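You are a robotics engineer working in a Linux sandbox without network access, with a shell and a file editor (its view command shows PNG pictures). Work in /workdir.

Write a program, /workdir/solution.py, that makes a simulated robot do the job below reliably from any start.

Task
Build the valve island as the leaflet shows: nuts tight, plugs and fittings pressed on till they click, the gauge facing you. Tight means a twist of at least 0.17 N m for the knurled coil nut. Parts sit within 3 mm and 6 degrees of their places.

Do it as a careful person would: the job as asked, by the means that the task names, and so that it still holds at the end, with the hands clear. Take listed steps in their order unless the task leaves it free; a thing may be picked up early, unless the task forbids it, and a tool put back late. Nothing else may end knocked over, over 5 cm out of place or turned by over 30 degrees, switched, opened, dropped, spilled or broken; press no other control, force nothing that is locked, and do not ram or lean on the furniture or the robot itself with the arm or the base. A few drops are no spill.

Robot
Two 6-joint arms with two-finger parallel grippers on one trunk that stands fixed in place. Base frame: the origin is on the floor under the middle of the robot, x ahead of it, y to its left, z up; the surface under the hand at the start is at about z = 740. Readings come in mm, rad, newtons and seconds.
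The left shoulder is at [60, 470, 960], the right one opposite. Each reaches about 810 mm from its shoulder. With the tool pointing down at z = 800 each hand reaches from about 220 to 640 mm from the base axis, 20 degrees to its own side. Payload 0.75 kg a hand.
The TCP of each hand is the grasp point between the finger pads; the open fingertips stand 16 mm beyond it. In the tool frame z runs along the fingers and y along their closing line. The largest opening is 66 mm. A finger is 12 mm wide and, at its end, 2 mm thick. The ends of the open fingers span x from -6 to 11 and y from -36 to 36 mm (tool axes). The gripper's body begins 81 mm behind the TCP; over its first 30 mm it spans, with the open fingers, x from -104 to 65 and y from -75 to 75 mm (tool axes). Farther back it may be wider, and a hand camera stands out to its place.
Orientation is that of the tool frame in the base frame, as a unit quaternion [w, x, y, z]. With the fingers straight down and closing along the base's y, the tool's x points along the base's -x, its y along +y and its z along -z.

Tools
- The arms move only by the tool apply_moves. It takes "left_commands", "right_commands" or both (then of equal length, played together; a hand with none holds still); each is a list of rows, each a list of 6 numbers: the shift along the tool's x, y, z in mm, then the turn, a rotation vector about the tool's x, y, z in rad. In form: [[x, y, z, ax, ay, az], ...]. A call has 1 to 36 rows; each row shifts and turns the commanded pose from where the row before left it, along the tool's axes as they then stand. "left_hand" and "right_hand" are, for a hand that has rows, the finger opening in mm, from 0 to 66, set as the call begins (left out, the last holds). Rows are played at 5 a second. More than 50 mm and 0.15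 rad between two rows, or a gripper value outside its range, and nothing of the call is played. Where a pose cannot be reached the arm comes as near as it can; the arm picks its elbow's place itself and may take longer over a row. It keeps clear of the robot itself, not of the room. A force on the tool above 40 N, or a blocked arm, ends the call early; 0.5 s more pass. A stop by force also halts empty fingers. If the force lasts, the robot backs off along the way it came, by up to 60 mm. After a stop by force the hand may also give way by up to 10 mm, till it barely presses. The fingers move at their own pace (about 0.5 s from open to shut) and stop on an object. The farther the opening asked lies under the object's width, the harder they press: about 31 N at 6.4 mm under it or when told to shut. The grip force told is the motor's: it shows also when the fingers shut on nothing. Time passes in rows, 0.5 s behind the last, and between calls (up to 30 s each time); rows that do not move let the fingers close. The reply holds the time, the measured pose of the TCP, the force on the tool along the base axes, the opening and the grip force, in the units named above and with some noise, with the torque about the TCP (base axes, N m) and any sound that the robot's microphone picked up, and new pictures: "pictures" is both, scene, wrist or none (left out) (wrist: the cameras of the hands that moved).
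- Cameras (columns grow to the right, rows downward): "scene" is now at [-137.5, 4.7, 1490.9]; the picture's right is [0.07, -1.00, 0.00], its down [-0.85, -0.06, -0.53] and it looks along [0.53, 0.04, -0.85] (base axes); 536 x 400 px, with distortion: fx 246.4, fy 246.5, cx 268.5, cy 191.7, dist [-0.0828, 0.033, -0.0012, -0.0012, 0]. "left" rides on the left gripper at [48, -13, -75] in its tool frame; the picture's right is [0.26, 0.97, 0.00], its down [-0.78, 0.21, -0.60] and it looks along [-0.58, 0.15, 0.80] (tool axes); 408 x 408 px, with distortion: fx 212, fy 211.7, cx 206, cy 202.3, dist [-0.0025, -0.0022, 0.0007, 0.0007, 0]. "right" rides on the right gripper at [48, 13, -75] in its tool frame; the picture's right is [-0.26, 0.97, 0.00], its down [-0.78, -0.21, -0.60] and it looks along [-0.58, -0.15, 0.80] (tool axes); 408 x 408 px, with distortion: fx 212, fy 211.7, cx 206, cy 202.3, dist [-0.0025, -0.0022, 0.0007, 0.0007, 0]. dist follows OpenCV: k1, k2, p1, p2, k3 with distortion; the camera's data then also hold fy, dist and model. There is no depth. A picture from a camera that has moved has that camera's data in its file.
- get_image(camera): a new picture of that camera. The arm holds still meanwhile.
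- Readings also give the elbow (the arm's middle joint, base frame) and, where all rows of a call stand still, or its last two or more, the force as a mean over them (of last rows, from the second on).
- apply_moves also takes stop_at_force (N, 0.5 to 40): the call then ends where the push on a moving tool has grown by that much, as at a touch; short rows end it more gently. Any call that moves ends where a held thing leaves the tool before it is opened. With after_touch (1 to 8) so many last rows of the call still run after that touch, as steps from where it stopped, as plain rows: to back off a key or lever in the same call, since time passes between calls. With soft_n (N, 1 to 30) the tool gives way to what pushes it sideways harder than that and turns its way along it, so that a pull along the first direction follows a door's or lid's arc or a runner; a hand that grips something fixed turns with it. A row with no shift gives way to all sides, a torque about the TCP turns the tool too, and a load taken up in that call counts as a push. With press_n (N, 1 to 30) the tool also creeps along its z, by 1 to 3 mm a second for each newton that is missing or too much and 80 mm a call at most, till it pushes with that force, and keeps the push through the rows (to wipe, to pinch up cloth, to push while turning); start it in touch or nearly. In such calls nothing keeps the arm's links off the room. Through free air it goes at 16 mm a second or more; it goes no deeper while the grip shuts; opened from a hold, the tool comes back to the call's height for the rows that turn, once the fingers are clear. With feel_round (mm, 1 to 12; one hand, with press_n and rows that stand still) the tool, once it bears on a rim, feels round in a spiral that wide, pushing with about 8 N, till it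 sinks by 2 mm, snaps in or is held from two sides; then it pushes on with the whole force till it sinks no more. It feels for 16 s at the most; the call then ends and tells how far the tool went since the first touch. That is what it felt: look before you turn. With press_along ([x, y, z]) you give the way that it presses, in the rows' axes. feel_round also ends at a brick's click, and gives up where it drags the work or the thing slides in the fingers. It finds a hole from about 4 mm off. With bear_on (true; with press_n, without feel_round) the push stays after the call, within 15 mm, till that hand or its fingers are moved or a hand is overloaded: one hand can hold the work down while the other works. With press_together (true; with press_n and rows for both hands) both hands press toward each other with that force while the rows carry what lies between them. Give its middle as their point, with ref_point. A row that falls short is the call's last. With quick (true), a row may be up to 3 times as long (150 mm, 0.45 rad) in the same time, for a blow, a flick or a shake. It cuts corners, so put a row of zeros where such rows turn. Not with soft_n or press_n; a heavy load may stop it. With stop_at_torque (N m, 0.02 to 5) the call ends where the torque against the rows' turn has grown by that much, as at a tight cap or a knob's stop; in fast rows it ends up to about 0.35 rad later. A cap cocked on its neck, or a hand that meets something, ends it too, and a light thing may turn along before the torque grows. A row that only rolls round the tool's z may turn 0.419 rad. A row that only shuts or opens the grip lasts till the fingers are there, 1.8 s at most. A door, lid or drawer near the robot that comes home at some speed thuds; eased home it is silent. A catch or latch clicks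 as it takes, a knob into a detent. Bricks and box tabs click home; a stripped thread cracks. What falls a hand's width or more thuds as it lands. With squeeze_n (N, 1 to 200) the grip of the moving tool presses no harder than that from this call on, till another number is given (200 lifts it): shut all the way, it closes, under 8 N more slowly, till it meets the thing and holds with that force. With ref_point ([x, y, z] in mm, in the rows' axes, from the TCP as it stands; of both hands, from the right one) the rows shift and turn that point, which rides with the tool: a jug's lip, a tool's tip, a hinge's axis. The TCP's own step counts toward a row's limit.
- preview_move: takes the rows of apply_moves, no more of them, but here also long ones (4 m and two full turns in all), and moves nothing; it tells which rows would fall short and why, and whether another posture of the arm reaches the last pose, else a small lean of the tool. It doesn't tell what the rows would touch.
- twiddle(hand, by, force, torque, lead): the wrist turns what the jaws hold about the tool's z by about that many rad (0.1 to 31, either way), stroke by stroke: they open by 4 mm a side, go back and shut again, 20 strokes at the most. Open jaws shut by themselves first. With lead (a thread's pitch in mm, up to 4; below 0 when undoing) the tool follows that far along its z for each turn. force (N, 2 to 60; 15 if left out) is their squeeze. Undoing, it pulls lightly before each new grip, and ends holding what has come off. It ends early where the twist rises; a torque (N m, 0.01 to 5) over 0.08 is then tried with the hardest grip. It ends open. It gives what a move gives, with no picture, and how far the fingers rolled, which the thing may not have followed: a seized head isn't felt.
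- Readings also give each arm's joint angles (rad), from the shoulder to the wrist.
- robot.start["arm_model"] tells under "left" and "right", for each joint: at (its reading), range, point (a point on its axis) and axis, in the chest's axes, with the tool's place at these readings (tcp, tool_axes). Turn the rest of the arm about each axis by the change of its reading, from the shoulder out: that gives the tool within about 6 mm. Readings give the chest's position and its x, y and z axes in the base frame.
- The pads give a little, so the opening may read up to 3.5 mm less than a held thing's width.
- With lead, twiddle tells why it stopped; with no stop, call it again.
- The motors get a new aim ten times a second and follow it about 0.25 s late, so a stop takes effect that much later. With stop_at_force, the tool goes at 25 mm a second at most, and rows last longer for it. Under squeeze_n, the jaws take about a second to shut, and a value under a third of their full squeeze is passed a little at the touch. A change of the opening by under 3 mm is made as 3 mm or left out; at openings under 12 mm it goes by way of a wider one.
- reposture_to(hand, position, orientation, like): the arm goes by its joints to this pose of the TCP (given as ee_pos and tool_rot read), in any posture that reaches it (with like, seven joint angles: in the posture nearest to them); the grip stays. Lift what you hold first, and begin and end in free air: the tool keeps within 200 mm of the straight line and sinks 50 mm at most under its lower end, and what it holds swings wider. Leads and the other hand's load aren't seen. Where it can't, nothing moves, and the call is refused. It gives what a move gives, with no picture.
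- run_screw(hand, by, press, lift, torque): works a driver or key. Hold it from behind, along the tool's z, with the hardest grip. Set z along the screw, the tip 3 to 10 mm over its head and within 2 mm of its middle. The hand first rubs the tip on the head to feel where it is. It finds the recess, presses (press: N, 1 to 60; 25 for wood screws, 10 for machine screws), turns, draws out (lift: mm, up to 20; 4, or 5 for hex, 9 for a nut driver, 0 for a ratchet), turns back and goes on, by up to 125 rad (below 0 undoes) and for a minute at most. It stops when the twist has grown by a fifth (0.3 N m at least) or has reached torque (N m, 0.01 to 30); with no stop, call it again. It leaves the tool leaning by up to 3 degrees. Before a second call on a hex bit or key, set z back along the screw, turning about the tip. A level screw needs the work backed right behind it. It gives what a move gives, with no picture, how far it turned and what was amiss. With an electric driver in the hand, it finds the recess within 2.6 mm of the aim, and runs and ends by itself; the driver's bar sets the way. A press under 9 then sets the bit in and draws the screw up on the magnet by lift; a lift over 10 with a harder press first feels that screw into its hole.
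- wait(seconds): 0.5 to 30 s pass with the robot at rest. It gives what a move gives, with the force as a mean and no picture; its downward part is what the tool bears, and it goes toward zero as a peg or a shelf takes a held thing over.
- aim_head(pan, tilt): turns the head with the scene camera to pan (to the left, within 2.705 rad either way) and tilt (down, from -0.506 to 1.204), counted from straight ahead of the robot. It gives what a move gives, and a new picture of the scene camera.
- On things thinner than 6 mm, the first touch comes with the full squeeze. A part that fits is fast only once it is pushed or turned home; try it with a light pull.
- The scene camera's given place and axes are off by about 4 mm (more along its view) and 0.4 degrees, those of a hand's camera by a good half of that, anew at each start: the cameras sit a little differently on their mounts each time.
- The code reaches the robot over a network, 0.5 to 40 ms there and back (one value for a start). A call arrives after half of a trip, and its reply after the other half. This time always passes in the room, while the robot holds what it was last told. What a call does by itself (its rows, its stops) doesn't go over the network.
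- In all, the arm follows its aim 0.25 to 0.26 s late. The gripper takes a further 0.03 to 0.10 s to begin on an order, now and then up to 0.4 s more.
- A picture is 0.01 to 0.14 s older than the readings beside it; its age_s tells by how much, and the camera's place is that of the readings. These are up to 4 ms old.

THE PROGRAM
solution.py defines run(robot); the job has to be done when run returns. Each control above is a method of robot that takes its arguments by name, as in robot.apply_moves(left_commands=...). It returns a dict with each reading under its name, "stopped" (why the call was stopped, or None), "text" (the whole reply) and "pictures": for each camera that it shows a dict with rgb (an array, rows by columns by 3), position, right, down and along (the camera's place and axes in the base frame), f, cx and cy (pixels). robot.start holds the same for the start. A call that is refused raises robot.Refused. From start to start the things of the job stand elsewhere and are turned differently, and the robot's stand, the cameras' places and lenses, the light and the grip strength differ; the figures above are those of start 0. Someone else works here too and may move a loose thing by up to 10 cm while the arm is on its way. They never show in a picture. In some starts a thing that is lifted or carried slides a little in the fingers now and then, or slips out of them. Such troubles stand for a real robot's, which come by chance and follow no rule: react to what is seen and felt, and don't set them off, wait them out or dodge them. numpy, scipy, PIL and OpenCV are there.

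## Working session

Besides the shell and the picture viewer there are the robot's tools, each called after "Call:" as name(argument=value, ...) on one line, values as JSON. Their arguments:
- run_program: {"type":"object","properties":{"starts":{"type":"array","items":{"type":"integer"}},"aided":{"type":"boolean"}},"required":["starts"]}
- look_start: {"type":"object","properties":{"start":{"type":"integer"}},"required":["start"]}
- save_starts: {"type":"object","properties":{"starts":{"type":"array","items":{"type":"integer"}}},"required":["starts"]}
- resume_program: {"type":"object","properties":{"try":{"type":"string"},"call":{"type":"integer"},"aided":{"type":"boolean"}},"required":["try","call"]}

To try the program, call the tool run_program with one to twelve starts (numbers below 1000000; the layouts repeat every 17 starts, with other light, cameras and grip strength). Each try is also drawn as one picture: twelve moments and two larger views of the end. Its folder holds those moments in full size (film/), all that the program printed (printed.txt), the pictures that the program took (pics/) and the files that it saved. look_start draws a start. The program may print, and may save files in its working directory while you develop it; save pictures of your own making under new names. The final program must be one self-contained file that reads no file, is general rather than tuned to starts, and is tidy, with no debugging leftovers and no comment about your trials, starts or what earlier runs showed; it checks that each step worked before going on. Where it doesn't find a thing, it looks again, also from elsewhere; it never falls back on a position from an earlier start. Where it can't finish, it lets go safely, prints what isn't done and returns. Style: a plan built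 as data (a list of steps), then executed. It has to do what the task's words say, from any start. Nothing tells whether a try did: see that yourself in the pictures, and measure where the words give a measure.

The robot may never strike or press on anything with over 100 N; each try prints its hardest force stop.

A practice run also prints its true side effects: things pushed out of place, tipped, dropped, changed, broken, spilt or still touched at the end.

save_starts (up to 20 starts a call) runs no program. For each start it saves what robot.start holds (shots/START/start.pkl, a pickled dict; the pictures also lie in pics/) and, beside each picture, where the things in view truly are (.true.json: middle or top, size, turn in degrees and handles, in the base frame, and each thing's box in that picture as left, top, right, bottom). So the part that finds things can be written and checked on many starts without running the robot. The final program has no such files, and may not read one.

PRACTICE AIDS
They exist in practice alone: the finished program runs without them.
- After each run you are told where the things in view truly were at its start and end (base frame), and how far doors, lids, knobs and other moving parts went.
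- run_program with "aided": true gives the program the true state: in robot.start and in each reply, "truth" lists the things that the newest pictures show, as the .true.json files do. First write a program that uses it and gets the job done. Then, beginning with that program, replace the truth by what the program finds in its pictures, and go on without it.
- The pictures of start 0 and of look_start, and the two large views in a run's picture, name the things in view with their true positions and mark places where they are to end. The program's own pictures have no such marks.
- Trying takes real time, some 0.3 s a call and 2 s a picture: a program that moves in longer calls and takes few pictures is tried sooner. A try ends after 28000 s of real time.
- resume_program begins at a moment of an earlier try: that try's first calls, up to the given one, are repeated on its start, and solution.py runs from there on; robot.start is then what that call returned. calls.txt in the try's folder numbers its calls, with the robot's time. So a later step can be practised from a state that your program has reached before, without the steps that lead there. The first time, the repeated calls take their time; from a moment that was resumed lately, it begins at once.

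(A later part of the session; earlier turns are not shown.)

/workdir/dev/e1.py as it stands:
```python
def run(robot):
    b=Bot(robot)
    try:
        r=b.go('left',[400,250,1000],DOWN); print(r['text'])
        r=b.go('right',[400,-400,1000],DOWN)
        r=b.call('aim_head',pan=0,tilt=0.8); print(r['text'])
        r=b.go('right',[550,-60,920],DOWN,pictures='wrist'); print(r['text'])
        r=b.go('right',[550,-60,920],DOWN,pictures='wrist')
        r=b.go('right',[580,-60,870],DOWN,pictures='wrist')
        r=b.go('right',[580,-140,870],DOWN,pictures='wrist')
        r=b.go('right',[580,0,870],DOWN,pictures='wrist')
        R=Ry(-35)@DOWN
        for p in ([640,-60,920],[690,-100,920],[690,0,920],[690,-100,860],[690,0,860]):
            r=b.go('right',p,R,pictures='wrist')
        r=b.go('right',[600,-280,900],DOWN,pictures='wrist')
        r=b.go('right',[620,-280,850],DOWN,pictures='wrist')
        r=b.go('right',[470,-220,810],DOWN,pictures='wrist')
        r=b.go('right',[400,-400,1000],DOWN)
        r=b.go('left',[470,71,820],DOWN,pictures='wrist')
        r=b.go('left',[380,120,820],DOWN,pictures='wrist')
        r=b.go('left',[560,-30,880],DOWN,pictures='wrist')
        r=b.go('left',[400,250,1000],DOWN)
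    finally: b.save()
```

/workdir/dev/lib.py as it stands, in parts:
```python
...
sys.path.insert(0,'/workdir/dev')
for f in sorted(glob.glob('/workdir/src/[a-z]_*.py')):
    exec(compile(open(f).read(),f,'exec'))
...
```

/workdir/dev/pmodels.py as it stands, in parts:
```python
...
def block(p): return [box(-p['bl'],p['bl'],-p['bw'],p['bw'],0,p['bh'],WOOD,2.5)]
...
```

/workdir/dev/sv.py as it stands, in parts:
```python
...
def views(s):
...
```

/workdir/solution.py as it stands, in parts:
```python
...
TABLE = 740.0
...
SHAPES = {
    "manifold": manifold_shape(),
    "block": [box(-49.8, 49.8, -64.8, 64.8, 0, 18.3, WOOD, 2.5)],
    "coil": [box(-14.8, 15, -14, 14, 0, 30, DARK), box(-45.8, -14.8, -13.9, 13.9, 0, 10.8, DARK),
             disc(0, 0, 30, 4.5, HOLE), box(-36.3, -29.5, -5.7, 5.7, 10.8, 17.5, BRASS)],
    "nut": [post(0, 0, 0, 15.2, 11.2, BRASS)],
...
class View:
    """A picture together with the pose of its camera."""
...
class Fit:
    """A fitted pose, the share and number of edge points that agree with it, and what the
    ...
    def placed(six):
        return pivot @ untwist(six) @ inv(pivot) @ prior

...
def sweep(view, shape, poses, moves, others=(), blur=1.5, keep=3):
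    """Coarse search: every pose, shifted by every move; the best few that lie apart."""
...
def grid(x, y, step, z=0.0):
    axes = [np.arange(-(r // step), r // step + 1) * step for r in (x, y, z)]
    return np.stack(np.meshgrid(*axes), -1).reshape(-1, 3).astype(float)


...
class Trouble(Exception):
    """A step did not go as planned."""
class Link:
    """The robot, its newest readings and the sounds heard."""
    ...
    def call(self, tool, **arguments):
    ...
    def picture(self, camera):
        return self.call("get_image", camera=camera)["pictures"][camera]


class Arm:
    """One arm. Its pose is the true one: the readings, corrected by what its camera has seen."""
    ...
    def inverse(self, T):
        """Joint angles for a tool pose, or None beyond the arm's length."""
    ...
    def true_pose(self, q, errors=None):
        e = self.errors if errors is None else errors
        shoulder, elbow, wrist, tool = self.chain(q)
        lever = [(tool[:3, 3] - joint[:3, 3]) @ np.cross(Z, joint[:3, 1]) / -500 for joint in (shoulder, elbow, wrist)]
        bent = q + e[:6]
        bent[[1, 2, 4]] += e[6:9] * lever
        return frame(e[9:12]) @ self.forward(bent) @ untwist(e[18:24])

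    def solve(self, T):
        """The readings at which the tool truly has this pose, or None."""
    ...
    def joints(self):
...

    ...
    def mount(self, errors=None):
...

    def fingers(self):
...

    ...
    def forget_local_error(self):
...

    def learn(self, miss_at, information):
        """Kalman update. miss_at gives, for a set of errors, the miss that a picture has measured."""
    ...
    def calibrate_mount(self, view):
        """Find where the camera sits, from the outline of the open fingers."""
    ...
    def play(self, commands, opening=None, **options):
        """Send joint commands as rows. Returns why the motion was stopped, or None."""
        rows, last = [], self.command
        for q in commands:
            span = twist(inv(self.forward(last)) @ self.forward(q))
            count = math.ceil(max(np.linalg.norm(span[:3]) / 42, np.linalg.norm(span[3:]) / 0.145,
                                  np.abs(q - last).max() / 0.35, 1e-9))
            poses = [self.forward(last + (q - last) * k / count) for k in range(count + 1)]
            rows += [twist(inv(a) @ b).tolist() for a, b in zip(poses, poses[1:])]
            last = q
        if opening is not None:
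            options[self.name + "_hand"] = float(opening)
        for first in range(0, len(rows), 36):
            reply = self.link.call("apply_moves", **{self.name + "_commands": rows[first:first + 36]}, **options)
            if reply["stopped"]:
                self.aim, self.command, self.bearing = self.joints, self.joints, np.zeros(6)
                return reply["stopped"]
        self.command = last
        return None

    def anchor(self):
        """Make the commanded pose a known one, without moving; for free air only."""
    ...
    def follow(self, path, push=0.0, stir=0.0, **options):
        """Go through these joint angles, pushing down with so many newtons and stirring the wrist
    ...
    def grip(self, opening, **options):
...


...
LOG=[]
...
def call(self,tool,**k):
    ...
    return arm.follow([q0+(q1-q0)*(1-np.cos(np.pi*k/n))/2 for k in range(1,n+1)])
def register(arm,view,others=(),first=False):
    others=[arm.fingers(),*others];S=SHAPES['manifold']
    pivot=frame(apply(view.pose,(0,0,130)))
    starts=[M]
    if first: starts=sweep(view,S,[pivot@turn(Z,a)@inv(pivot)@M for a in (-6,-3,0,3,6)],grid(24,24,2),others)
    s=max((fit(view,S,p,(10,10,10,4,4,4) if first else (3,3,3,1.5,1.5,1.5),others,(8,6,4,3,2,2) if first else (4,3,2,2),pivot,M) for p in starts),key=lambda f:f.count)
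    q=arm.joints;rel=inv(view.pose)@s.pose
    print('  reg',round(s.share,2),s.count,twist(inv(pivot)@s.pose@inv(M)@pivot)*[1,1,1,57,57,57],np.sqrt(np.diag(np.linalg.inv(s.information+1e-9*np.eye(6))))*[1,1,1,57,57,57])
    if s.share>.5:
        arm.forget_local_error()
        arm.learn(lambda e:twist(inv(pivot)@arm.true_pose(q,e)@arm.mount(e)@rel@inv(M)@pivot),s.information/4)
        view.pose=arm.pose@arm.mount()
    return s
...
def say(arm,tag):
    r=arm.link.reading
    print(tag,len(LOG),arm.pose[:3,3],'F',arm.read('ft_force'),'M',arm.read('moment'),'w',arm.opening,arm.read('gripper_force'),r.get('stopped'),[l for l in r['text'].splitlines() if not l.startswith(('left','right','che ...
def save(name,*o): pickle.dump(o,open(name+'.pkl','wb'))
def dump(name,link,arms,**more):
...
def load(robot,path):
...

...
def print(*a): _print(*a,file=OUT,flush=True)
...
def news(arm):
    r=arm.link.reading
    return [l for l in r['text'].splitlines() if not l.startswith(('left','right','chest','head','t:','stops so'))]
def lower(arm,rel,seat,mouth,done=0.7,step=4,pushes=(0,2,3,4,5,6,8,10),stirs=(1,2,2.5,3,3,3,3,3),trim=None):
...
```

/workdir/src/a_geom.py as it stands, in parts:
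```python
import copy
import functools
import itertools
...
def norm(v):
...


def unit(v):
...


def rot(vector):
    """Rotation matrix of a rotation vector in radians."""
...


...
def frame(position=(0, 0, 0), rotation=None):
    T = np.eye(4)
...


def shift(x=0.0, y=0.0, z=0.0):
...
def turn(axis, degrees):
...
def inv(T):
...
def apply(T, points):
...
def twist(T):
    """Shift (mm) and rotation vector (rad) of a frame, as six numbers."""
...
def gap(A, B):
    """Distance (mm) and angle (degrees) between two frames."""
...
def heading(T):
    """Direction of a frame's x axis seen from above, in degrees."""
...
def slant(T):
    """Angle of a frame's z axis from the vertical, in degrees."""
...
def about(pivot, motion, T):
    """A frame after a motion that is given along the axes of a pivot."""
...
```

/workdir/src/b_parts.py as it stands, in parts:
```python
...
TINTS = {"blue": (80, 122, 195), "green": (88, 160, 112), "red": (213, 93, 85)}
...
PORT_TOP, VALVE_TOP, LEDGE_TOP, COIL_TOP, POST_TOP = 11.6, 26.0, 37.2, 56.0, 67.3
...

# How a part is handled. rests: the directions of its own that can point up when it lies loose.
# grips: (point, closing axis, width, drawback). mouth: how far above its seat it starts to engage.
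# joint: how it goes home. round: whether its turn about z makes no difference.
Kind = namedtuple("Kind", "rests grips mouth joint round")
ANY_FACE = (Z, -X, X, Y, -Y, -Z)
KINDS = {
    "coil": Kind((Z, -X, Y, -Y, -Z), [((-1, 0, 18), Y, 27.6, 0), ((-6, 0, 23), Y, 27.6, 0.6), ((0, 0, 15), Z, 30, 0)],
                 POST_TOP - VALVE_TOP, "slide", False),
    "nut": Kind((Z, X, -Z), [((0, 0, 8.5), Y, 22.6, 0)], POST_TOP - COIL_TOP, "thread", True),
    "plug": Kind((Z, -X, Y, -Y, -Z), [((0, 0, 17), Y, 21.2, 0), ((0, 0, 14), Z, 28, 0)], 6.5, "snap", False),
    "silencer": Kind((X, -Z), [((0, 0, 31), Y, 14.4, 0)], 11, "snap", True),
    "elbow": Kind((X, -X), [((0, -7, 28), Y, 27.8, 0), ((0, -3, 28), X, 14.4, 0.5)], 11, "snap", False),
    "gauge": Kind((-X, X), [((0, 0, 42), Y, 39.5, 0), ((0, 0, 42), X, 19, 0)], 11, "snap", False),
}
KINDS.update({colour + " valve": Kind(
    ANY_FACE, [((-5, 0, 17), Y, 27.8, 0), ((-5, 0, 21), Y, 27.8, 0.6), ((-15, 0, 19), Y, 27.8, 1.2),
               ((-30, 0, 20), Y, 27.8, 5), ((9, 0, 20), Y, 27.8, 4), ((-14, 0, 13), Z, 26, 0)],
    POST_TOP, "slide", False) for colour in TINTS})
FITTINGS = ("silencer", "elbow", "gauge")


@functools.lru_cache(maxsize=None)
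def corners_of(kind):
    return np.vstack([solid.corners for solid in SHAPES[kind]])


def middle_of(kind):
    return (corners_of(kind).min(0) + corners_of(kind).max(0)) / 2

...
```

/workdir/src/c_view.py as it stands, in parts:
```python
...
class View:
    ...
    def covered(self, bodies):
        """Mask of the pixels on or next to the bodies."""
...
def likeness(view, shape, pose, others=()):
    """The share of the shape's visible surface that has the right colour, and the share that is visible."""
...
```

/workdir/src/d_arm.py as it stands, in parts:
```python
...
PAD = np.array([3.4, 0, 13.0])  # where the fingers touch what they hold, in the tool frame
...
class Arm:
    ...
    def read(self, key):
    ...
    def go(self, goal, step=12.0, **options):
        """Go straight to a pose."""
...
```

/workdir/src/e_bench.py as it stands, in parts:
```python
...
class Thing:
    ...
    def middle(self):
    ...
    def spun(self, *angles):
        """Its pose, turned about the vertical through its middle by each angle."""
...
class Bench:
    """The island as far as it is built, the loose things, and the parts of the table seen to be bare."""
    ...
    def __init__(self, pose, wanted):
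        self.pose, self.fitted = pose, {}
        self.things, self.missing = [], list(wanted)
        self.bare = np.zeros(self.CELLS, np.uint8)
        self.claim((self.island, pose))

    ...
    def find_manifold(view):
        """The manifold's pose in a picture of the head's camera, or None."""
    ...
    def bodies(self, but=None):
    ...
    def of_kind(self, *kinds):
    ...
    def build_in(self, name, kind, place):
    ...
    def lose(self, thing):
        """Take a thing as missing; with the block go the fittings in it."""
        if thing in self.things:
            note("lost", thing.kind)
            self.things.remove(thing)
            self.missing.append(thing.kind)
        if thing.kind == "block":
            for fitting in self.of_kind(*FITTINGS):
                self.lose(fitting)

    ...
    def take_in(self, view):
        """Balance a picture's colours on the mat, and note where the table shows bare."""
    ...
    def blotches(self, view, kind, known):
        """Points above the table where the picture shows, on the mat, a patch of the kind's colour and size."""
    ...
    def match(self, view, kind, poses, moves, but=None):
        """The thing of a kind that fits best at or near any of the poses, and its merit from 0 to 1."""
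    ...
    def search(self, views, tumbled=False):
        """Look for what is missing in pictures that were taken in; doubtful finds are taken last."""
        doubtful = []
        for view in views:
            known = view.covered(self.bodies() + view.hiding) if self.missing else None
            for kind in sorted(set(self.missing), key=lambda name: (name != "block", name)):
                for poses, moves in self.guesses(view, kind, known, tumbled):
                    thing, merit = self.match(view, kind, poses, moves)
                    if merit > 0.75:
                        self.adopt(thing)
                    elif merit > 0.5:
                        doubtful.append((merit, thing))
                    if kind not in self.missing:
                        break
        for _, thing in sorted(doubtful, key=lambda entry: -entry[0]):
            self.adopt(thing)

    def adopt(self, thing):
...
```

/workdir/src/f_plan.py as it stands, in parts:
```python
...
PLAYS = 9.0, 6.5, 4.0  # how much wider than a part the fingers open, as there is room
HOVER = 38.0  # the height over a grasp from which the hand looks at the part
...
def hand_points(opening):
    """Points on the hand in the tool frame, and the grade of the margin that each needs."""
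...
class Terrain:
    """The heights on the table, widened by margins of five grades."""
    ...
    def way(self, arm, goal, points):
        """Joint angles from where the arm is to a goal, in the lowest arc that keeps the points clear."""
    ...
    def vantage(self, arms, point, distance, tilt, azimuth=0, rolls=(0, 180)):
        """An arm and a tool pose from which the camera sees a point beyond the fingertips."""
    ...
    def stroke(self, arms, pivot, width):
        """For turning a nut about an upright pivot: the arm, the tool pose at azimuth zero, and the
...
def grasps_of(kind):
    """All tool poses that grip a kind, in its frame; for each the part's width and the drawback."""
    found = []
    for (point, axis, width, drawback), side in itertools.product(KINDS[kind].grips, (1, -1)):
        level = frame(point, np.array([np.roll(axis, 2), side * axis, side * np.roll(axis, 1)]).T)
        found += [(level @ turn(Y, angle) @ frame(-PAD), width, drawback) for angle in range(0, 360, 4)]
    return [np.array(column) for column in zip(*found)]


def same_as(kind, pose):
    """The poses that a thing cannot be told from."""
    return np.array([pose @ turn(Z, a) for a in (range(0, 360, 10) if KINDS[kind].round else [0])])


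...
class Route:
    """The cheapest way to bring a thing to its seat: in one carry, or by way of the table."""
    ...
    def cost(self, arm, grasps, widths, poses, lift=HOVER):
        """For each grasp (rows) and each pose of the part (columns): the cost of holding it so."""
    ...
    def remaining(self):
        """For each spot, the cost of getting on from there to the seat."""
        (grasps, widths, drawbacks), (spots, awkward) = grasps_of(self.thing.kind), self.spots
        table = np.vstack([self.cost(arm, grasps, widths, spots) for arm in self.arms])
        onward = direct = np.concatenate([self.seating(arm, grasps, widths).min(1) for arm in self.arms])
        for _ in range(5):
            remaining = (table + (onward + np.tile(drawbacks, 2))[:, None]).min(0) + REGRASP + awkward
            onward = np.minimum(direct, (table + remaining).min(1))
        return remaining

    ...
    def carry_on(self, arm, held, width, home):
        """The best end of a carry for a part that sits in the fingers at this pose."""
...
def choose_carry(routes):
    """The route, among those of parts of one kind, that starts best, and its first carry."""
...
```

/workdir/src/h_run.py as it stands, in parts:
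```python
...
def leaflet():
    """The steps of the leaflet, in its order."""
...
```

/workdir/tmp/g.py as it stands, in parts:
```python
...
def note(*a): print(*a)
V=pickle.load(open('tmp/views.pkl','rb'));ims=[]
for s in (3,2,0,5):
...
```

```bash
cd /workdir && python - <<'E'
p='src/b_parts.py';s=open(p).read()
a=s.index("# How a part is handled.");b=s.index("FITTINGS = ")
s=s[:a]+'''# How a part is handled. rests: the directions of its own that can point up when it lies loose.
# grips: (point, closing axis, width, drawback). mouth: how far above its seat it starts to engage.
# joint: how it goes home. round: whether its turn about z makes no difference.
Kind = namedtuple("Kind", "rests grips mouth joint round")
LAST_RESORT = 20


def askew(point, width):
    """Grips at an angle to a part's sides, which turn it square as the fingers close."""
    return [(point, turn(Z, a)[:3, 1], width + abs(a) / 3, LAST_RESORT + abs(a) / 2) for a in (-28, -14, 14, 28)]


KINDS = {
    "coil": Kind((Z, -X, Y, -Y, -Z), [((-1, 0, 18), Y, 27.6, 0), ((-6, 0, 23), Y, 27.6, 0.6), ((0, 0, 22), X, 30, 3),
                                      ((0, 0, 15), Z, 30, 0), *askew((-1, 0, 21), 27.6)],
                 POST_TOP - VALVE_TOP, "slide", False),
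    "nut": Kind((Z, X, -Z), [((0, 0, 8.5), Y, 22.6, 0)], POST_TOP - COIL_TOP, "thread", True),
    "plug": Kind((Z, -X, Y, -Y, -Z), [((0, 0, 17), Y, 21.2, 0), ((0, 0, 14), Z, 28, 0), *askew((0, 0, 19), 21.2)],
                 6.5, "snap", False),
    "silencer": Kind((X, -Z), [((0, 0, 31), Y, 14.4, 0)], 11, "snap", True),
    "elbow": Kind((X, -X), [((0, -7, 28), Y, 27.8, 0), ((0, -3, 28), X, 14.4, 2)], 11, "snap", False),
    "gauge": Kind((-X, X), [((0, 0, 42), Y, 39.5, 0), ((0, 0, 42), X, 19, 0)], 11, "snap", False),
}
KINDS.update({colour + " valve": Kind(
    (Z, -X, X, Y, -Y, -Z), [((-5, 0, 17), Y, 27.8, 0), ((-5, 0, 21), Y, 27.8, 0.6), ((-15, 0, 19), Y, 27.8, 1.5),
                            ((-32, 0, 20), Y, 27.8, 8), ((9, 0, 20), Y, 27.8, 4), ((-14, 0, 13), Z, 26, 0)],
    POST_TOP, "slide", False) for colour in TINTS})
'''+s[b:]
open(p,'w').write(s)
p='src/f_plan.py';s=open(p).read()
s=s.replace("level = frame(point, np.array([np.roll(axis, 2), side * axis, side * np.roll(axis, 1)]).T)","ahead = X if axis[2] else Z\n        level = frame(point, np.array([np.cross(side * axis, ahead), side * axis, ahead]).T)")
s=s.replace('''        (grasps, widths, drawbacks), (spots, awkward) = grasps_of(self.thing.kind), self.spots
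''','''        every, (spots, awkward) = grasps_of(self.thing.kind), self.spots
        grasps, widths, drawbacks = (column[every[2] < LAST_RESORT] for column in every)
''')
s=s.replace('''def same_as(''','''def squeezed(held, point):
    """A part's pose in the tool frame once the fingers have closed on it: square to them, and with
    the point of the grip midway between them."""
    axis = held[:3, np.abs(held[1, :3]).argmax()]
    swing = np.cross(axis * np.sign(axis[1]), Y)
    held = about(frame(PAD), frame(rotation=rot(unit(swing) * math.asin(norm(swing)))), held)
    return shift(y=-apply(held, point)[1]) @ held


def same_as(''')
open(p,'w').write(s)
E
python tmp/p.py 5 6 9| grep -E "coil|valve|^[0-9]"
```

```text
  blue valve 6.8 left [472.  37.] az20/lean56/cam-low [-15.   0.  19.] -> True [591.   2.] az0/lean56/cam-low [ 0.94  1.18  0.77 -1.1   0.85  1.57]
  green valve 11.4 left [442. 276.] az94/lean0/cam-high [-5.  0. 17.] -> False [363.  62.] az-60/lean0/cam-low [ 0.93  0.81  1.3   0.    1.03 -0.11]
  green valve 1.9 right [363.  62.] az120/lean40/cam-low [-5.  0. 17.] -> True [591. -53.] az0/lean40/cam-low [ 0.82  1.06  0.86 -0.69  0.83  1.2 ]
  red valve 10.4 left [395. 193.] az-148/lean4/cam-low [-5.  0. 17.] -> False [373.  12.] az-60/lean4/cam-low [ 0.97  0.92  1.08  0.01  1.07 -0.08]
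  red valve 1.0 right [373.  12.] az120/lean28/cam-low [-5.  0. 17.] -> True [ 591. -108.] az0/lean28/cam-low [ 0.7   0.97  0.96 -0.41  0.87  0.91]
  blue coil 6.4 left [505. 155.] az-4/lean56/cam-low [-6.  0. 23.] -> True [591.   2.] az0/lean56/cam-low [ 0.93  1.15  0.72 -1.04  0.87  1.48]
  green coil 11.4 left [588. 195.] az-7/lean12/cam-low [-1.  0. 18.] -> False [395.  -4.] az-15/lean12/cam-low [ 1.    0.93  1.07 -0.17  0.99  0.82]
  green coil 1.9 right [395.  -4.] az-15/lean40/cam-high [-1.  0. 18.] -> True [591. -53.] az0/lean40/cam-high [ 0.82  1.02  0.87 -0.67  0.85 -1.97]
  red coil 15.3 left [670. 140.] az-61/lean44/cam-high [ 0.  0. 22.] -> False [415. -34.] az-105/lean44/cam-high [0.74 0.98 1.17 0.97 0.85 1.43]
  red coil 1.1 right [415. -34.] az-15/lean28/cam-low [-1.  0. 18.] -> True [ 591. -108.] az0/lean28/cam-low [ 0.7   0.94  0.92 -0.39  0.93  0.88]
5 7 11x2 10x2 6 11x2 15x2 5 4 3 3 3 2 15x2 5 3 4 11.2 s
  blue valve 10.2 left [461.  47.] az-31/lean48/cam-high [-15.   0.  19.] -> True [591.   2.] az0/lean48/cam-high [ 0.92  1.19  0.68 -0.86  0.89 -1.79]
  green valve 11.4 left [490. 253.] az156/lean4/cam-high [-5.  0. 17.] -> False [384.  50.] az180/lean4/cam-high [0.89 0.89 1.15 0.06 1.15 0.87]
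  green valve 2.1 right [384.  50.] az0/lean40/cam-low [-5.  0. 17.] -> True [591. -53.] az0/lean40/cam-low [ 0.82  1.06  0.86 -0.69  0.83  1.2 ]
  red valve 10.6 left [383. 159.] az163/lean4/cam-high [-5.  0. 17.] -> False [384.  54.] az-165/lean4/cam-high [0.89 0.87 1.19 0.07 1.12 1.12]
  red valve 1.2 right [384.  54.] az15/lean28/cam-low [-5.  0. 17.] -> True [ 591. -108.] az0/lean28/cam-low [ 0.7   0.97  0.96 -0.41  0.87  0.91]
  blue coil 4.9 left [639. 280.] az29/lean56/cam-low [-6.  0. 23.] -> True [591.   2.] az0/lean56/cam-low [ 0.93  1.15  0.72 -1.04  0.87  1.48]
  green coil 11.8 left [655. 191.] az-21/lean24/cam-low [-1.  0. 18.] -> False [415. -34.] az-15/lean24/cam-low [ 1.06  0.97  1.03 -0.39  0.87  1.  ]
  green coil 1.9 right [415. -34.] az-15/lean40/cam-high [-1.  0. 18.] -> True [591. -53.] az0/lean40/cam-high [ 0.82  1.02  0.87 -0.67  0.85 -1.97]
  red coil 42.6 left [684.  99.] az-9/lean52/cam-low [-1.  0. 21.] -> False [453.  38.] az16/lean52/cam-low [ 1.12  1.02  1.16 -1.07  1.09  2.  ]
  red coil 1.2 right [453.  38.] az30/lean28/cam-low [-1.  0. 18.] -> True [ 591. -108.] az0/lean28/cam-low [ 0.7   0.94  0.92 -0.39  0.93  0.88]
6 10 11x2 11x2 5 12x2 43x2 5 4 3 3 4 6 15x2 5 1 5 10.3 s
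  blue valve 16.2 left [514.  92.] az-39/lean8/cam-low [-5.  0. 17.] -> False [394.   4.] az15/lean8/cam-low [ 1.    0.99  0.95 -0.14  1.17  1.32]
  blue valve 6.8 left [394.   4.] az15/lean56/cam-low [-15.   0.  19.] -> True [591.   2.] az0/lean56/cam-low [ 0.94  1.18  0.77 -1.1   0.85  1.57]
  green valve 11.5 left [463. 269.] az171/lean4/cam-high [-5.  0. 17.] -> False [344.   6.] az165/lean4/cam-high [1.01 0.94 1.04 0.05 1.21 0.72]
  green valve 2.1 right [344.   6.] az-15/lean40/cam-low [-5.  0. 17.] -> True [591. -53.] az0/lean40/cam-low [ 0.82  1.06  0.86 -0.69  0.83  1.2 ]
  red valve 10.5 left [412.  81.] az-10/lean0/cam-low [-5.  0. 17.] -> False [384.  54.] az15/lean0/cam-low [ 0.91  0.85  1.23 -0.    1.07  1.17]
  red valve 1.2 right [384.  54.] az15/lean28/cam-low [-5.  0. 17.] -> True [ 591. -108.] az0/lean28/cam-low [ 0.7   0.97  0.96 -0.41  0.87  0.91]
  blue coil 5.3 left [611. 144.] az3/lean56/cam-low [-6.  0. 23.] -> True [591.   2.] az0/lean56/cam-low [ 0.93  1.15  0.72 -1.04  0.87  1.48]
  green coil 11.3 left [593. 282.] az2/lean8/cam-low [-1.  0. 18.] -> False [415.  30.] az0/lean8/cam-low [ 0.93  0.93  1.07 -0.13  1.07  0.99]
  green coil 2.0 right [415.  30.] az0/lean40/cam-high [-1.  0. 18.] -> True [591. -53.] az0/lean40/cam-high [ 0.82  1.02  0.87 -0.67  0.85 -1.97]
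  red coil 10.6 left [610. 208.] az-8/lean12/cam-low [-1.  0. 18.] -> False [395.  -4.] az-15/lean12/cam-low [ 1.    0.93  1.07 -0.17  0.99  0.82]
  red coil 1.1 right [395.  -4.] az-15/lean28/cam-low [-1.  0. 18.] -> True [ 591. -108.] az0/lean28/cam-low [ 0.7   0.94  0.92 -0.39  0.93  0.88]
9 16x2 11x2 10x2 5 11x2 11x2 5 4 3 3 2 1 15x2 5 2 13 11.8 s
```

```bash
cd /workdir && python - <<'E'
p='src/f_plan.py';s=open(p).read()
s=s.replace('''        found += [(level @ turn(Y, angle) @ frame(-PAD), width, drawback) for angle in range(0, 360, 4)]
''','''        for grasp in (level @ turn(Y, angle) @ frame(-PAD) for angle in range(0, 360, 4)):
            hand = apply(grasp, hand_points(width + PLAYS[0])[0])
            if not any((solid.normals @ hand.T < solid.offsets[:, None] + 1).all(0).any() for solid in SHAPES[kind]):
                found.append((grasp, width, drawback))
''')
open(p,'w').write(s)
E
cat > src/g_skills.py <<'E'


# ---------------------------------------------------------------- the work

# Looks at the start, for the left arm (mirrored for the right): a point in the manifold's frame,
# the distance, the tilt from the vertical, and the roll of the hand.
SURVEY = [((0, 30, 0), 270, 42, 0), ((0, 30, 0), 200, 55, 0), ((0, 50, 0), 230, 28, 180),
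          ((30, 250, -15), 280, 22, 180), ((-150, 190, -15), 280, 18, 180)]
# Push (N) and rocking (degrees), one after the other for as long as a part sticks.
EASING = [(0, 1), (1, 2), (2, 2.5), (3, 3), (4, 3), (5, 3), (6, 3), (8, 3)]
GENTLE = [(0, 1), (2, 1.5), (3, 1.5), (4, 2), (6, 2), (8, 2)]
PRESSING = [(8, 1), (11, 1), (14, 1), (17, 0.7), (20, 0.7), (23, 0.5), (26, 0.5)]
PITCH, NUT_WIDTH, NUT_GRIP = 1.25, 25.0, 9.0
ATTEMPTS = 8


class Worker:
    """Carries out steps with one arm at a time, while the other is parked."""

    def __init__(self, robot):
        self.link = Link(robot)
        self.arms = [Arm(self.link, name) for name in ("left", "right")]
        self.arm = self.bench = None
        self.load = self.held = self.width = None  # the thing in the fingers, its pose there, its width

    # -- getting about

    def travel(self, arm, goal, opening=None):
        """Go over the things on the table to a pose or to joint angles."""
        if self.arm not in (None, arm):
            self.park()
        self.arm = arm
        arm.anchor()
        arm.forget_local_error()
        points = hand_points(round(arm.opening if opening is None else opening))[0]
        if self.load:
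            points = np.vstack([points, apply(self.held, corners_of(self.load.kind))])
        heights = self.bench.heights(but=self.load) if self.bench else np.zeros(Bench.CELLS, np.uint8)
        arm.follow(Terrain(heights).way(arm, goal if goal.ndim == 1 else arm.solve(goal), points), opening=opening)

    def park(self):
        if self.arm:
            self.travel(self.arm, np.r_[Arm.PARKED[:5], np.clip(self.arm.joints[5], -2, 2)])
            self.arm = None

    def rise(self, height):
        """Go straight up, as far as the arm reaches."""
        poses = np.array([shift(z=z) @ self.arm.pose for z in np.linspace(0, height, math.ceil(height / 9) + 1)[1:]])
        reachable = self.arm.inverse(frame(-self.arm.errors[9:12]) @ poses)[:, 2] > 0.4
        self.arm.follow([self.arm.solve(pose) for pose in poses[reachable]] or [self.arm.aim])

    # -- looking

    def register(self, view, others=(), wide=False):
        """Correct the arm's calibration by where the island shows. Returns whether it was seen."""
        arm, island, pose = self.arm, self.bench.island, self.bench.pose
        others = [*view.hiding, *others, *(thing.body for thing in self.bench.things if thing is not self.load)]
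        pivot = frame(apply(view.pose, (0, 0, 130)))
        if wide:
            starts = sweep(view, island, [about(pivot, turn(Z, a), pose) for a in (-6, -3, 0, 3, 6)], grid(30, 30, 2.5), others)
            seen = max((fit(view, island, start, (10, 10, 10, 4, 4, 4), others, (8, 6, 4, 3, 2, 2), pivot, pose)
                        for start in starts), key=lambda seen: seen.count, default=Fit(pose))
        else:
            seen = fit(view, island, pose, (3, 3, 3, 1.5, 1.5, 1.5), others, (7, 5, 4, 3, 2, 2), pivot)
        note("  register", wide, round(seen.share, 2), seen.count, twist(inv(pivot) @ seen.pose @ inv(pose) @ pivot) * DEG)
        if seen.share < 0.55 or seen.count < 60:
            return False
        q, in_camera = arm.joints, inv(view.pose) @ seen.pose
        arm.forget_local_error()
        arm.learn(lambda e: twist(inv(pivot) @ arm.true_pose(q, e) @ arm.mount(e) @ in_camera @ inv(pose) @ pivot),
                  seen.information / 4)
        view.pose, view.hiding = arm.pose @ arm.mount(), [arm.fingers()]
        return True

    def align(self, view, others=()):
        if not (self.register(view, others) or self.register(view, others, wide=True)):
            raise Trouble("the island does not show")

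    def look(self, arms, point, *viewpoint, **options):
        """A picture of a point, taken with the camera of the best placed arm."""
        self.travel(*Terrain(self.bench.heights()).vantage(arms, point, *viewpoint, **options), opening=66)
        return self.arm.view()

    def overview(self):
        """A picture of the head's camera with the arms out of the way."""
        self.park()
        view = View(self.link.picture("scene"))
        view.pose = self.head_error @ view.pose
        self.bench.take_in(view)
        return view

    def survey(self, wanted):
        """Find the manifold, calibrate the arms on it, and find the loose parts."""
        for arm in self.arms:
            if not arm.calibrate_mount(arm.view(self.link.robot.start["pictures"][arm.name])):
                arm.calibrate_mount(arm.view())
        for arm in self.arms:
            self.travel(arm, Arm.PARKED)
        self.arm = None
        for pan, tilt in ((0, 1.0), (-0.2, 0.9), (0.2, 0.9), (0, 0.7)):
            overview = View(self.link.call("aim_head", pan=pan, tilt=tilt)["pictures"]["scene"])
            pose = Bench.find_manifold(overview)
            if pose is not None:
                break
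        else:
            raise Trouble("the manifold is not to be seen")
        self.bench, views = Bench(pose, wanted), [overview]
        self.head_error = np.eye(4)
        self.bench.take_in(overview)
        for arm in self.arms:
            known = False
            for (x, y, z), distance, tilt, roll in SURVEY:
                view = self.look([arm], apply(pose, (x, -arm.side * y, z)), distance, tilt, 15 * arm.side, [roll])
                known |= self.register(view, wide=not known) or (y < 100 and self.register(view, wide=True))
                self.bench.take_in(view)
                views.append(view)
        self.bench.search(sorted(views, key=lambda view: (view is overview, view.pose[2, 2])))
        note("survey: missing", self.bench.missing)

    def look_for(self, kind):
        """Search for a missing part: in an overview, and from several sides wherever that hints at it."""
        bench = self.bench
        for tilt, azimuth in ((20, 0), (35, 50), (35, -50)):
            overview = self.overview()
            known = overview.covered(bench.bodies())
            hints = bench.blotches(overview, kind, known)[:4]
            if kind in FITTINGS:
                hints = ([block.middle for block in bench.of_kind("block")] or bench.blotches(overview, "block", known)[:2]) + hints
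            for hint in hints + bench.last_seen.get(kind, []):
                with contextlib.suppress(Trouble):
                    view = self.look(self.arms, hint, 210, tilt, azimuth)
                    self.register(view)
                    bench.take_in(view)
                    bench.search([view], tumbled=True)
                if bench.of_kind(kind):
                    return
        raise Trouble(f"no {kind} is to be seen")

    def review(self, thing):
        """Look closely at a loose thing, and notice what else has gone from its place."""
        bench, view = self.bench, self.arm.view()
        bench.take_in(view)
        upright_round = KINDS[thing.kind].round and abs(thing.pose[2, 2]) > 0.7
        found, merit = bench.match(view, thing.kind, thing.spun(*((0,) if upright_round else (-10, 0, 10))),
                                   grid(12, 12, 1.5), but=thing)
        gone = [] if merit > 0.55 else [thing, *(bench.of_kind("block") if thing.kind in FITTINGS else ())]
        for other in bench.things:
            alike, shown = likeness(view, *other.body, bench.bodies(but=other) + view.hiding)
            if other is not thing and shown > 0.6 and alike < 0.12:
                gone.append(other)
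        for other in gone:
            bench.lose(other)
        if gone:
            bench.search([view], tumbled=slant(thing.pose) > 30)
        if thing not in bench.things:
            raise Trouble(f"the {thing.kind} is not where it was")
        thing.pose = found.pose

    def check_hold(self, view):
        """Measure how the load sits in the fingers, where it may have slid or swung."""
        arm, shape = self.arm, self.load.shape
        others, pivot, pose = view.hiding + self.bench.bodies(but=self.load), arm.pose @ frame(PAD), arm.pose @ self.held

        def fitted(start):
            return fit(view, shape, start, (2, 1, 2, 3, 5, 3), others, (8, 6, 4, 3, 2, 2), pivot)

        seen = fitted(pose)
        if seen.share < 0.72:
            swings = [about(pivot, turn(Y, angle), pose) for angle in range(-45, 46, 5)]
            starts = sweep(view, shape, swings, grid(15, 0, 1.5, 15) @ pivot[:3, :3].T, others)
            rival = max(map(fitted, starts), key=lambda other: other.share, default=seen)
            seen = rival if rival.share > seen.share + 0.1 and rival.count > 0.7 * seen.count else seen
        note("  hold", round(seen.share, 2), seen.count, twist(inv(pivot) @ seen.pose @ inv(pose) @ pivot) * DEG)
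        if seen.share < 0.4:
            raise Trouble(f"the {self.load.kind} does not sit right in the fingers")
        self.held = inv(arm.pose) @ seen.pose

    def sight(self):
        """Measure the load and the island in one picture."""
        view = self.arm.view()
        self.check_hold(view)
        self.align(view, [(self.load.shape, self.arm.pose @ self.held)])

    def inspect(self, step, expected, search=0.0):
        """How a part sits on the island, as an offset from its seat, or None if it does not show
        there. It is looked for at an expected height, and up to so far above and below."""
        view, shape, seat = self.arm.view(), SHAPES[step.kind], self.seat(step)
        pose = seat @ shift(z=expected)
        kept = self.bench.fitted.pop(step.name, None)
        try:
            self.align(view, [(shape, pose)])
            others = view.hiding + self.bench.bodies()
            starts = [pose] + (sweep(view, shape, [pose], grid(0, 0, 1, search), others) if search else [])
            seen = max((fit(view, shape, start, (1, 1, 3, 1.5, 1.5, 4), others, (5, 4, 3, 2, 2)) for start in starts),
                       key=lambda seen: seen.count)
        finally:
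            if kept:
                self.bench.fitted[step.name] = kept
        note("  inspect", step.name, round(seen.share, 2), seen.count, twist(inv(seat) @ seen.pose) * DEG)
        return inv(seat) @ seen.pose if seen.share > 0.5 else None

    # -- taking and leaving

    def take(self, kind, seat, thing=None):
        """Pick up the given thing, or whichever of a kind is best placed. Returns its route."""
        bench = self.bench
        if not bench.of_kind(kind):
            self.look_for(kind)
        things = [thing] if thing in bench.things else bench.of_kind(kind)
        route, carry = choose_carry([Route(bench, self.arms, other, seat) for other in things])
        thing = route.thing
        for _ in range(3):
            arm, thing.pose = carry.arm, carry.start
            note("take", kind, arm.name, round(carry.cost, 1), thing.pose[:3, 3], apply(carry.grasp, PAD), carry.home)
            tool = thing.pose @ carry.grasp
            self.travel(arm, shift(z=HOVER) @ tool, carry.width + PLAYS[0])
            self.review(thing)
            distance, angle = gap(tool, thing.pose @ carry.grasp)
            if distance < 15 and angle < 15 and np.isfinite(route.cost(arm, carry.grasp[None], np.array([carry.width]), thing.pose[None])):
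                break
            route, carry = choose_carry([Route(bench, self.arms, thing, seat)])
        else:
            raise Trouble(f"no steady grasp is found for the {kind}")
        self.grasp(thing, carry, route.terrain)
        return route

    def grasp(self, thing, carry, terrain):
        arm, tool = self.arm, thing.pose @ carry.grasp
        opening = terrain.opening(tool, carry.width)
        above = shift(z=max(apply(thing.pose, corners_of(thing.kind))[:, 2].max() - apply(tool, PAD)[2], 8) + 9) @ tool
        arm.go(above, 6, opening=opening)
        arm.go(frame(0.7 * (apply(above, PAD) - apply(arm.pose, PAD))) @ tool, 5)
        miss = apply(arm.pose, PAD) - apply(tool, PAD)
        note("  miss", miss, opening)
        if miss[2] > 4:
            self.bench.lose(thing)
            raise Trouble(f"the fingers do not get round the {thing.kind}")
        arm.grip(0)
        note("  shut", arm.opening, arm.read("gripper_force"))
        if not 0.68 * carry.width < arm.opening < carry.width + 3:
            self.bench.lose(thing)
            arm.grip(max(opening, arm.opening + 4))
            raise Trouble(f"the fingers have missed the {thing.kind}")
        self.load, self.width = thing, arm.opening
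        self.held = squeezed(inv(arm.pose) @ thing.pose, apply(carry.grasp, PAD))
        self.rise(24)

    def let_go(self):
        """Stop pushing, open the fingers as far as there is room, and withdraw them."""
        arm, thing = self.arm, self.load
        thing.pose = arm.pose @ self.held
        opening = Terrain(self.bench.heights(but=thing)).opening(arm.pose, round(self.width) + 1)
        arm.follow([arm.joints] * 2)
        self.load = None
        arm.grip(opening)
        self.rise(HOVER + 4)

    def put_down(self, route):
        """Set the load on the table, where it is best placed for what follows."""
        arm, thing = self.arm, self.load
        carry = route.carry_on(arm, self.held, round(self.width), home=False)
        if not np.isfinite(carry.cost):
            raise Trouble(f"there is no place to set the {thing.kind} down")
        note("put down", thing.kind, carry.goal[:3, 3], round(carry.cost, 1))
        self.travel(arm, shift(z=22) @ carry.goal @ inv(self.held))
        with contextlib.suppress(Trouble):
            self.check_hold(arm.view())
        arm.go(shift(z=5) @ carry.goal @ inv(self.held), 6)
        arm.go(carry.goal @ inv(self.held), 2, push=2.5)
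        landed = frame((*((arm.pose @ self.held)[:2, 3]), carry.goal[2, 3]), carry.goal[:3, :3])
        note("  landed", twist(inv(carry.goal) @ arm.pose @ self.held) * DEG)
        self.let_go()
        thing.pose = landed

    # -- putting parts on

    def seat(self, step):
        return self.bench.pose @ (self.bench.fitted[step.base][0] if step.base else np.eye(4)) @ step.place

    def over(self, seat):
        """Where the load's foot is, from its seat."""
        return (inv(seat) @ self.arm.pose @ self.held)[:3, 3]

    def rock(self, seat, trim, heights, angle, push=0.0, phase=0.0):
        """Move the load through some heights over its seat while it circles about its foot."""
        path, count = [], len(heights)
        for number, height in enumerate(heights, 1):
            lean, round_ = math.radians(angle) * min(1, number / 2, (count - number) / 2), 0.8 * number + phase
            wobble = rot(lean * np.array([math.cos(round_), math.sin(round_), 0.4 * math.sin(1.7 * round_)]))
            path.append(self.arm.solve(seat @ frame((*trim, height), wobble) @ inv(self.held)))
        self.arm.follow(path, push)

    def clicked(self):
        return any("snap" in sound or "click" in sound for sound in self.link.sounds)

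    def lower(self, seat, trim, floor, efforts):
        """Bring the load down to a height over its seat, or till it clicks. Returns whether it got there."""
        mouth, stuck, rounds = KINDS[self.load.kind].mouth, 0, 0
        aim = self.over(seat)[2]
        while (height := self.over(seat)[2]) > floor and not self.clicked():
            if stuck == len(efforts):
                return False
            if height > mouth - 1.5:
                trim -= 0.4 * self.over(seat)[:2]
            push, angle = efforts[stuck]
            start, aim, rounds = aim, max(aim - 5, height - (2 if stuck else 6), -2), rounds + 1
            self.rock(seat, trim, np.linspace(start, aim, 2 if height > mouth + 6 else 11)[1:], angle, push, 2 * rounds)
            stuck = stuck + 1 if height - self.over(seat)[2] < 1 else 0
            note("   low", self.over(seat), trim, stuck, push, self.arm.read("ft_force"), self.arm.opening, self.link.sounds)
        return True

    def withdraw(self, seat):
        """Lift the load off its post or out of its port."""
        height, clear = self.over(seat)[2], KINDS[self.load.kind].mouth + 10
        if height < clear:
            self.rock(seat, self.over(seat)[:2], np.linspace(height, clear, int((clear - height) / 2) + 4)[1:], 1.2)

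    def insert(self, route):
        """Bring the load home. Returns False if, as it sits in the fingers, that cannot be done."""
        arm, kind = self.arm, KINDS[self.load.kind]
        for height in (kind.mouth + 28, kind.mouth + 10, None):
            carry = route.carry_on(arm, self.held, round(self.width), home=True)
            if not np.isfinite(carry.cost):
                return False
            if height == kind.mouth + 28:
                seat = carry.goal
                self.travel(arm, shift(z=height) @ seat @ inv(self.held))
            elif height:
                arm.go(shift(z=height) @ seat @ inv(self.held), 6)
            if height:
                self.sight()
        self.link.sounds.clear()
        for _ in range(3):
            if getattr(self, kind.joint)(seat, np.zeros(2)):
                return True
            self.withdraw(seat)
            self.sight()
        raise Trouble(f"the {self.load.kind} does not go on")

    def slide(self, seat, trim):
        for _ in range(3):
            if not self.lower(seat, trim, 0.8, EASING) and self.over(seat)[2] > 3:
                return False
            self.sight()
            if self.over(seat)[2] < 1.8:
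                return True
        return False

    def thread(self, seat, trim):
        """Set a nut on its post and give it its first turn."""
        mouth = KINDS["nut"].mouth
        if not self.lower(seat, trim, mouth - 2.4, GENTLE[:4]) and self.over(seat)[2] > mouth - 1.5:
            return False
        place = shift(*self.over(seat) - (0, 0, 1))
        self.arm.follow([self.arm.solve(seat @ place @ turn(Z, -a) @ inv(self.held)) for a in range(0, 41, 5)], push=3)
        return True

    def snap(self, seat, trim):
        self.lower(seat, trim, 3.0, GENTLE)
        if not self.clicked() and self.over(seat)[2] < 5:
            self.lower(seat, trim, -4, PRESSING)
        return self.clicked()

    def confirm(self, step, search=0.0):
        """Check a part on the island by eye. If it is home, it belongs to the island from now on."""
        kind = KINDS[step.kind]
        threaded = kind.joint == "thread"
        offset = self.inspect(step, (kind.mouth - 3) * threaded + search * (not threaded), max(search, 4))
        if offset is None:
            return False
        spin = 0 if kind.round else heading(offset)
        home = (norm(offset[:2, 3]) < 2.5 and slant(offset) < 5 and abs(spin) < 5
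                and offset[2, 3] < (kind.mouth - 1.2 if threaded else 1.5) and (kind.joint != "snap" or self.clicked()))
        if home:
            place = shift(z=offset[2, 3] * threaded) @ turn(Z, spin * (step.kind == "coil"))
            self.bench.build_in(step.name, step.kind, inv(self.bench.pose) @ self.seat(step) @ place)
        else:
            self.bench.adopt(Thing(step.kind, self.seat(step) @ offset))
        return home

    # -- the steps

    def fit(self, step):
        """Fetch a part, by way of the table if need be, and put it on."""
        thing = None
        for _ in range(6):
            route = self.route = self.take(step.kind, self.seat(step), thing)
            thing = self.load
            if self.insert(route):
                break
            self.put_down(route)
        else:
            raise Trouble(f"no grasp brings the {step.name} home")
        self.let_go()
        self.bench.lose(thing)
        if not self.confirm(step):
            raise Trouble(f"the {step.name} is not home")
        self.bench.missing.remove(step.kind)

    def tighten(self, step):
        """Turn a nut down stroke by stroke, till it has stopped sinking and the fingers meet its twist."""
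        bench, seat = self.bench, self.seat(step)
        kept = bench.fitted.pop(step.name)
        terrain, bench.fitted[step.name] = Terrain(bench.heights()), kept
        height = (inv(seat) @ bench.pose @ kept[0])[2, 3]
        arm, grasp, azimuths = terrain.stroke(self.arms, frame(apply(seat, (0, 0, NUT_GRIP))), NUT_WIDTH)
        azimuths = np.linspace(azimuths[0], azimuths[-1], len(azimuths) // 2 + 1)
        sink, opening = PITCH * np.ptp(azimuths) / 360, NUT_WIDTH + PLAYS[0]
        note("tighten", arm.name, azimuths[[0, -1]], slant(grasp))

        def at(azimuth, lift=0.0):
            return frame(apply(seat, (0, 0, NUT_GRIP + max(height, 0) + lift))) @ turn(Z, azimuth) @ grasp

        def measure():
            offset = self.inspect(step, height, 3)
            if offset is None or norm(offset[:2, 3]) > 3:
                raise Trouble(f"the {step.name} does not show on its post")
            bench.build_in(step.name, step.kind, inv(bench.pose) @ seat @ shift(z=max(offset[2, 3], 0)))
            return offset[2, 3]

        self.travel(arm, at(azimuths[0], 25), opening)
        height = measure()
        arm.go(at(azimuths[0]), 5)
        free, firm, idle = [], 0, 0
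        while firm < 2:
            before, count = height, int(np.clip(height / sink - 1, 1, 5))
            for _ in range(count):
                arm.follow([arm.aim] * 3 + [arm.solve(at(a)) for a in azimuths[1:]], opening=0)
                torque = (arm.read("moment") + np.cross(arm.pose[:3, 3] - seat[:3, 3], arm.read("ft_force")) / 1000)[2]
                note("   stroke", round(height, 2), round(torque, 3), arm.opening, self.link.sounds)
                if not NUT_WIDTH - 6 < arm.opening < NUT_WIDTH + 1:
                    arm.grip(opening)
                    raise Trouble(f"the fingers have missed the {step.name}")
                if height < 1 and free and torque > np.median(free) + 0.1:
                    firm += 1
                elif height > 0.5 or not free:
                    free.append(torque)
                height -= sink
                arm.follow([arm.aim] * 2 + [arm.solve(at(a)) for a in azimuths[-2::-1]], opening=opening)
            arm.anchor()
            height = measure()
            idle = idle + count if before - height < 0.4 * count * sink or height < 0.3 else 0
            if idle > 9 and firm < 2:
                raise Trouble(f"the {step.name} does not get tight")
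        if height > 1:
            raise Trouble(f"the {step.name} binds before it is down")
        bench.build_in(step.name, step.kind, inv(bench.pose) @ seat)
        self.rise(25)

    def recover(self, step):
        """After a mishap: get the hand free and empty. Returns whether the step turns out to be done."""
        arm, thing = self.arm, self.load
        if arm is None:
            return False
        seat = self.seat(step)
        at_seat = thing and norm(self.over(seat)[:2]) < 12 and self.over(seat)[2] < KINDS[thing.kind].mouth + 35
        if thing and arm.opening > self.width - 3:
            if at_seat:
                self.withdraw(seat)
            self.rise(15)
            self.put_down(self.route)
            return False
        if thing:
            thing.pose, self.load = arm.pose @ self.held, None
            self.bench.lose(thing)
            arm.grip(self.width + PLAYS[1])
        self.rise(HOVER)
        if at_seat and self.confirm(step, KINDS[thing.kind].mouth / 2):
            self.bench.missing.remove(step.kind)
            return True
        return False

    def carry_out(self, step):
        for attempt in range(1, ATTEMPTS + 1):
            note("STEP", step.action, step.name, attempt)
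            try:
                return getattr(self, step.action)(step)
            except Trouble as trouble:
                note("TROUBLE", trouble)
                last = trouble
            for _ in range(3):
                try:
                    if self.recover(step):
                        return None
                    break
                except Trouble as trouble:
                    note("TROUBLE in recovery", trouble)
                    last = trouble
        raise Trouble(f"{step.action} {step.name}: {last}")

    def retire(self):
        """Leave whatever is still held on what lies under it, and take the hands clear."""
        with contextlib.suppress(Trouble):
            if self.load:
                depth = apply(self.arm.pose @ self.held, corners_of(self.load.kind))[:, 2].min() - TABLE
                with contextlib.suppress(Trouble):
                    self.arm.go(shift(z=-depth) @ self.arm.pose, 4, stop_at_force=10)
                self.let_go()
            self.park()
E
python - <<'E'
p='/workdir/src/a_geom.py';s=open(p).read()
s=s.replace("import copy\n","import contextlib\nimport copy\n");open(p,'w').write(s)
p='/workdir/src/e_bench.py';s=open(p).read()
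s=s.replace("        self.things, self.missing = [], list(wanted)\n","        self.things, self.missing, self.last_seen = [], list(wanted), {}\n")
s=s.replace("            self.missing.append(thing.kind)\n","            self.missing.append(thing.kind)\n            self.last_seen[thing.kind] = [np.r_[thing.middle[:2], TABLE + 15]]\n")
open(p,'w').write(s)
p='/workdir/src/g_skills.py';s=open(p).read()
s=s.replace("        view.pose = self.head_error @ view.pose\n","").replace("        self.head_error = np.eye(4)\n","").replace("self.arm = self.bench = None","self.arm = self.bench = self.route = None")
open(p,'w').write(s)
E
cat > dev/dbg.py <<'E'
# ---- development harness
import pickle,time,os,traceback
np.set_printoptions(precision=2,suppress=True,linewidth=220)
DEG=np.array([1,1,1,57.3,57.3,57.3])
OUT=open('out.txt','w');CALLS=[0,0,0.0];VIEWS=[];LOG=[]
def note(*a):
    print(f'[{CALLS[0]} p{CALLS[1]} t{CALLS[2]:.0f} c{time.process_time():.0f}]',*[float(x) if isinstance(x,np.floating) else x for x in a],file=OUT,flush=True)
_call=Link.call
def _logged(self,tool,**k):
    r=_call(self,tool,**k);CALLS[0]+=1;CALLS[2]=r.get('t',CALLS[2])
    if r.get('pictures'): CALLS[1]+=1
    extra=[l for l in r.get('text','').splitlines() if not l.startswith(('left','right','chest','head','t:','stops so','picture'))]
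    if (extra and tool=='apply_moves') or r.get('stopped'): note('  >>',tool,r.get('stopped'),extra)
    LOG.append((tool,k,{a:b for a,b in r.items() if a!='pictures'}));return r
Link.call=_logged
_view=Arm.view
def _viewed(self,picture=None):
    v=_view(self,picture)
    w=WORKER[0]
    if picture is None and w.bench:
        VIEWS.append(dict(n=CALLS[1],call=CALLS[0],arm=self.name,pic={k:x for k,x in dict(rgb=v.rgb.astype('u1'),f=v.focal[0],fy=v.focal[1],cx=v.centre[0],cy=v.centre[1],dist=v.dist).items()},
            pose=v.pose,tool=self.pose,opening=self.opening,M=w.bench.pose,things=[(t.kind,t.pose) for t in w.bench.things if t is not w.load],
            fitted={k:p for k,(p,_) in w.bench.fitted.items()},load=w.load and (w.load.kind,w.held)))
    return v
Arm.view=_viewed
WORKER=[None]
_init=Worker.__init__
def _made(self,robot): WORKER[0]=self;_init(self,robot)
Worker.__init__=_made
def _state(w):
    b=w.bench
    return dict(calls=list(CALLS),arms=[{k:v for k,v in a.__dict__.items() if k!='link'} for a in w.arms],arm=w.arm and w.arm.name,M=b.pose,bare=np.packbits(b.bare>0),
        things=[(t.kind,t.pose) for t in b.things],missing=list(b.missing),fitted={k:p for k,(p,_) in b.fitted.items()})
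_carry=Worker.carry_out
def _carried(self,step):
    pickle.dump(_state(self),open(f'state_{step.action}_{step.name.replace(" ","_")}.pkl','wb'));note('=====',step.action,step.name)
    if STOP_AT and step.name==STOP_AT: raise Trouble('dev stop')
    return _carry(self,step)
Worker.carry_out=_carried
RESUME,STOP_AT=None,None
_run=run
def _resumed(robot):
    st=pickle.load(open(RESUME,'rb'));CALLS[:]=st['calls']
    w=Worker.__new__(Worker);WORKER[0]=w;w.link=Link(robot);w.arms=[]
    for d in st['arms']:
        a=Arm.__new__(Arm);a.__dict__.update(d);a.link=w.link;w.arms.append(a)
    w.arm=next((a for a in w.arms if a.name==st['arm']),None);w.load=w.held=w.width=w.route=None
    b=w.bench=Bench(st['M'],st['missing']);b.bare=np.unpackbits(st['bare']).reshape(b.bare.shape).copy();b.things=[Thing(*t) for t in st['things']]
    plan=leaflet();kinds={s.name:s.kind for s in plan}
    for k,p in st['fitted'].items(): b.build_in(k,kinds[k],p)
    first=[f'state_{s.action}_{s.name.replace(" ","_")}.pkl' for s in plan].index(os.path.basename(RESUME))
    try:
        for s in plan[first:]: w.carry_out(s)
    except Trouble as e: print('Stopped',e)
    w.retire()
def run(robot):
    try: (_resumed if RESUME else _run)(robot)
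    except Exception: note(traceback.format_exc());print('CRASH')
    finally:
        note('END');pickle.dump(VIEWS,open('views.pkl','wb'));pickle.dump(LOG,open('log.pkl','wb'))
E
cat > dev/build.py <<'E'
import sys,glob,re
# build.py [final | NAME=value ...]: concatenates src/*.py (and the dev harness) into solution.py
s=''.join(open(f).read() for f in sorted(glob.glob('/workdir/src/[a-z]_*.py')))
if sys.argv[1:]==['final']:
    s=re.sub(r'^ *note\(.*\n','',s,flags=re.M)
else:
    s+='\n\n'+open('/workdir/dev/dbg.py').read()
    for a in sys.argv[1:]:
        if '=' in a: k,v=a.split('=');s+=f'{k}={v!r}\n'
        else: s+=open(a).read()
compile(s,'solution.py','exec')
open('/workdir/solution.py','w').write(s)
E
python dev/build.py STOP_AT='green coil' && python -m pyflakes solution.py 2>&1 | head; wc -l solution.py; df -h /workdir | tail -1
```

```text
python3.13: No module named pyflakes
1852 solution.py
/dev/vda        252G  1.9G   80G   3% /
```

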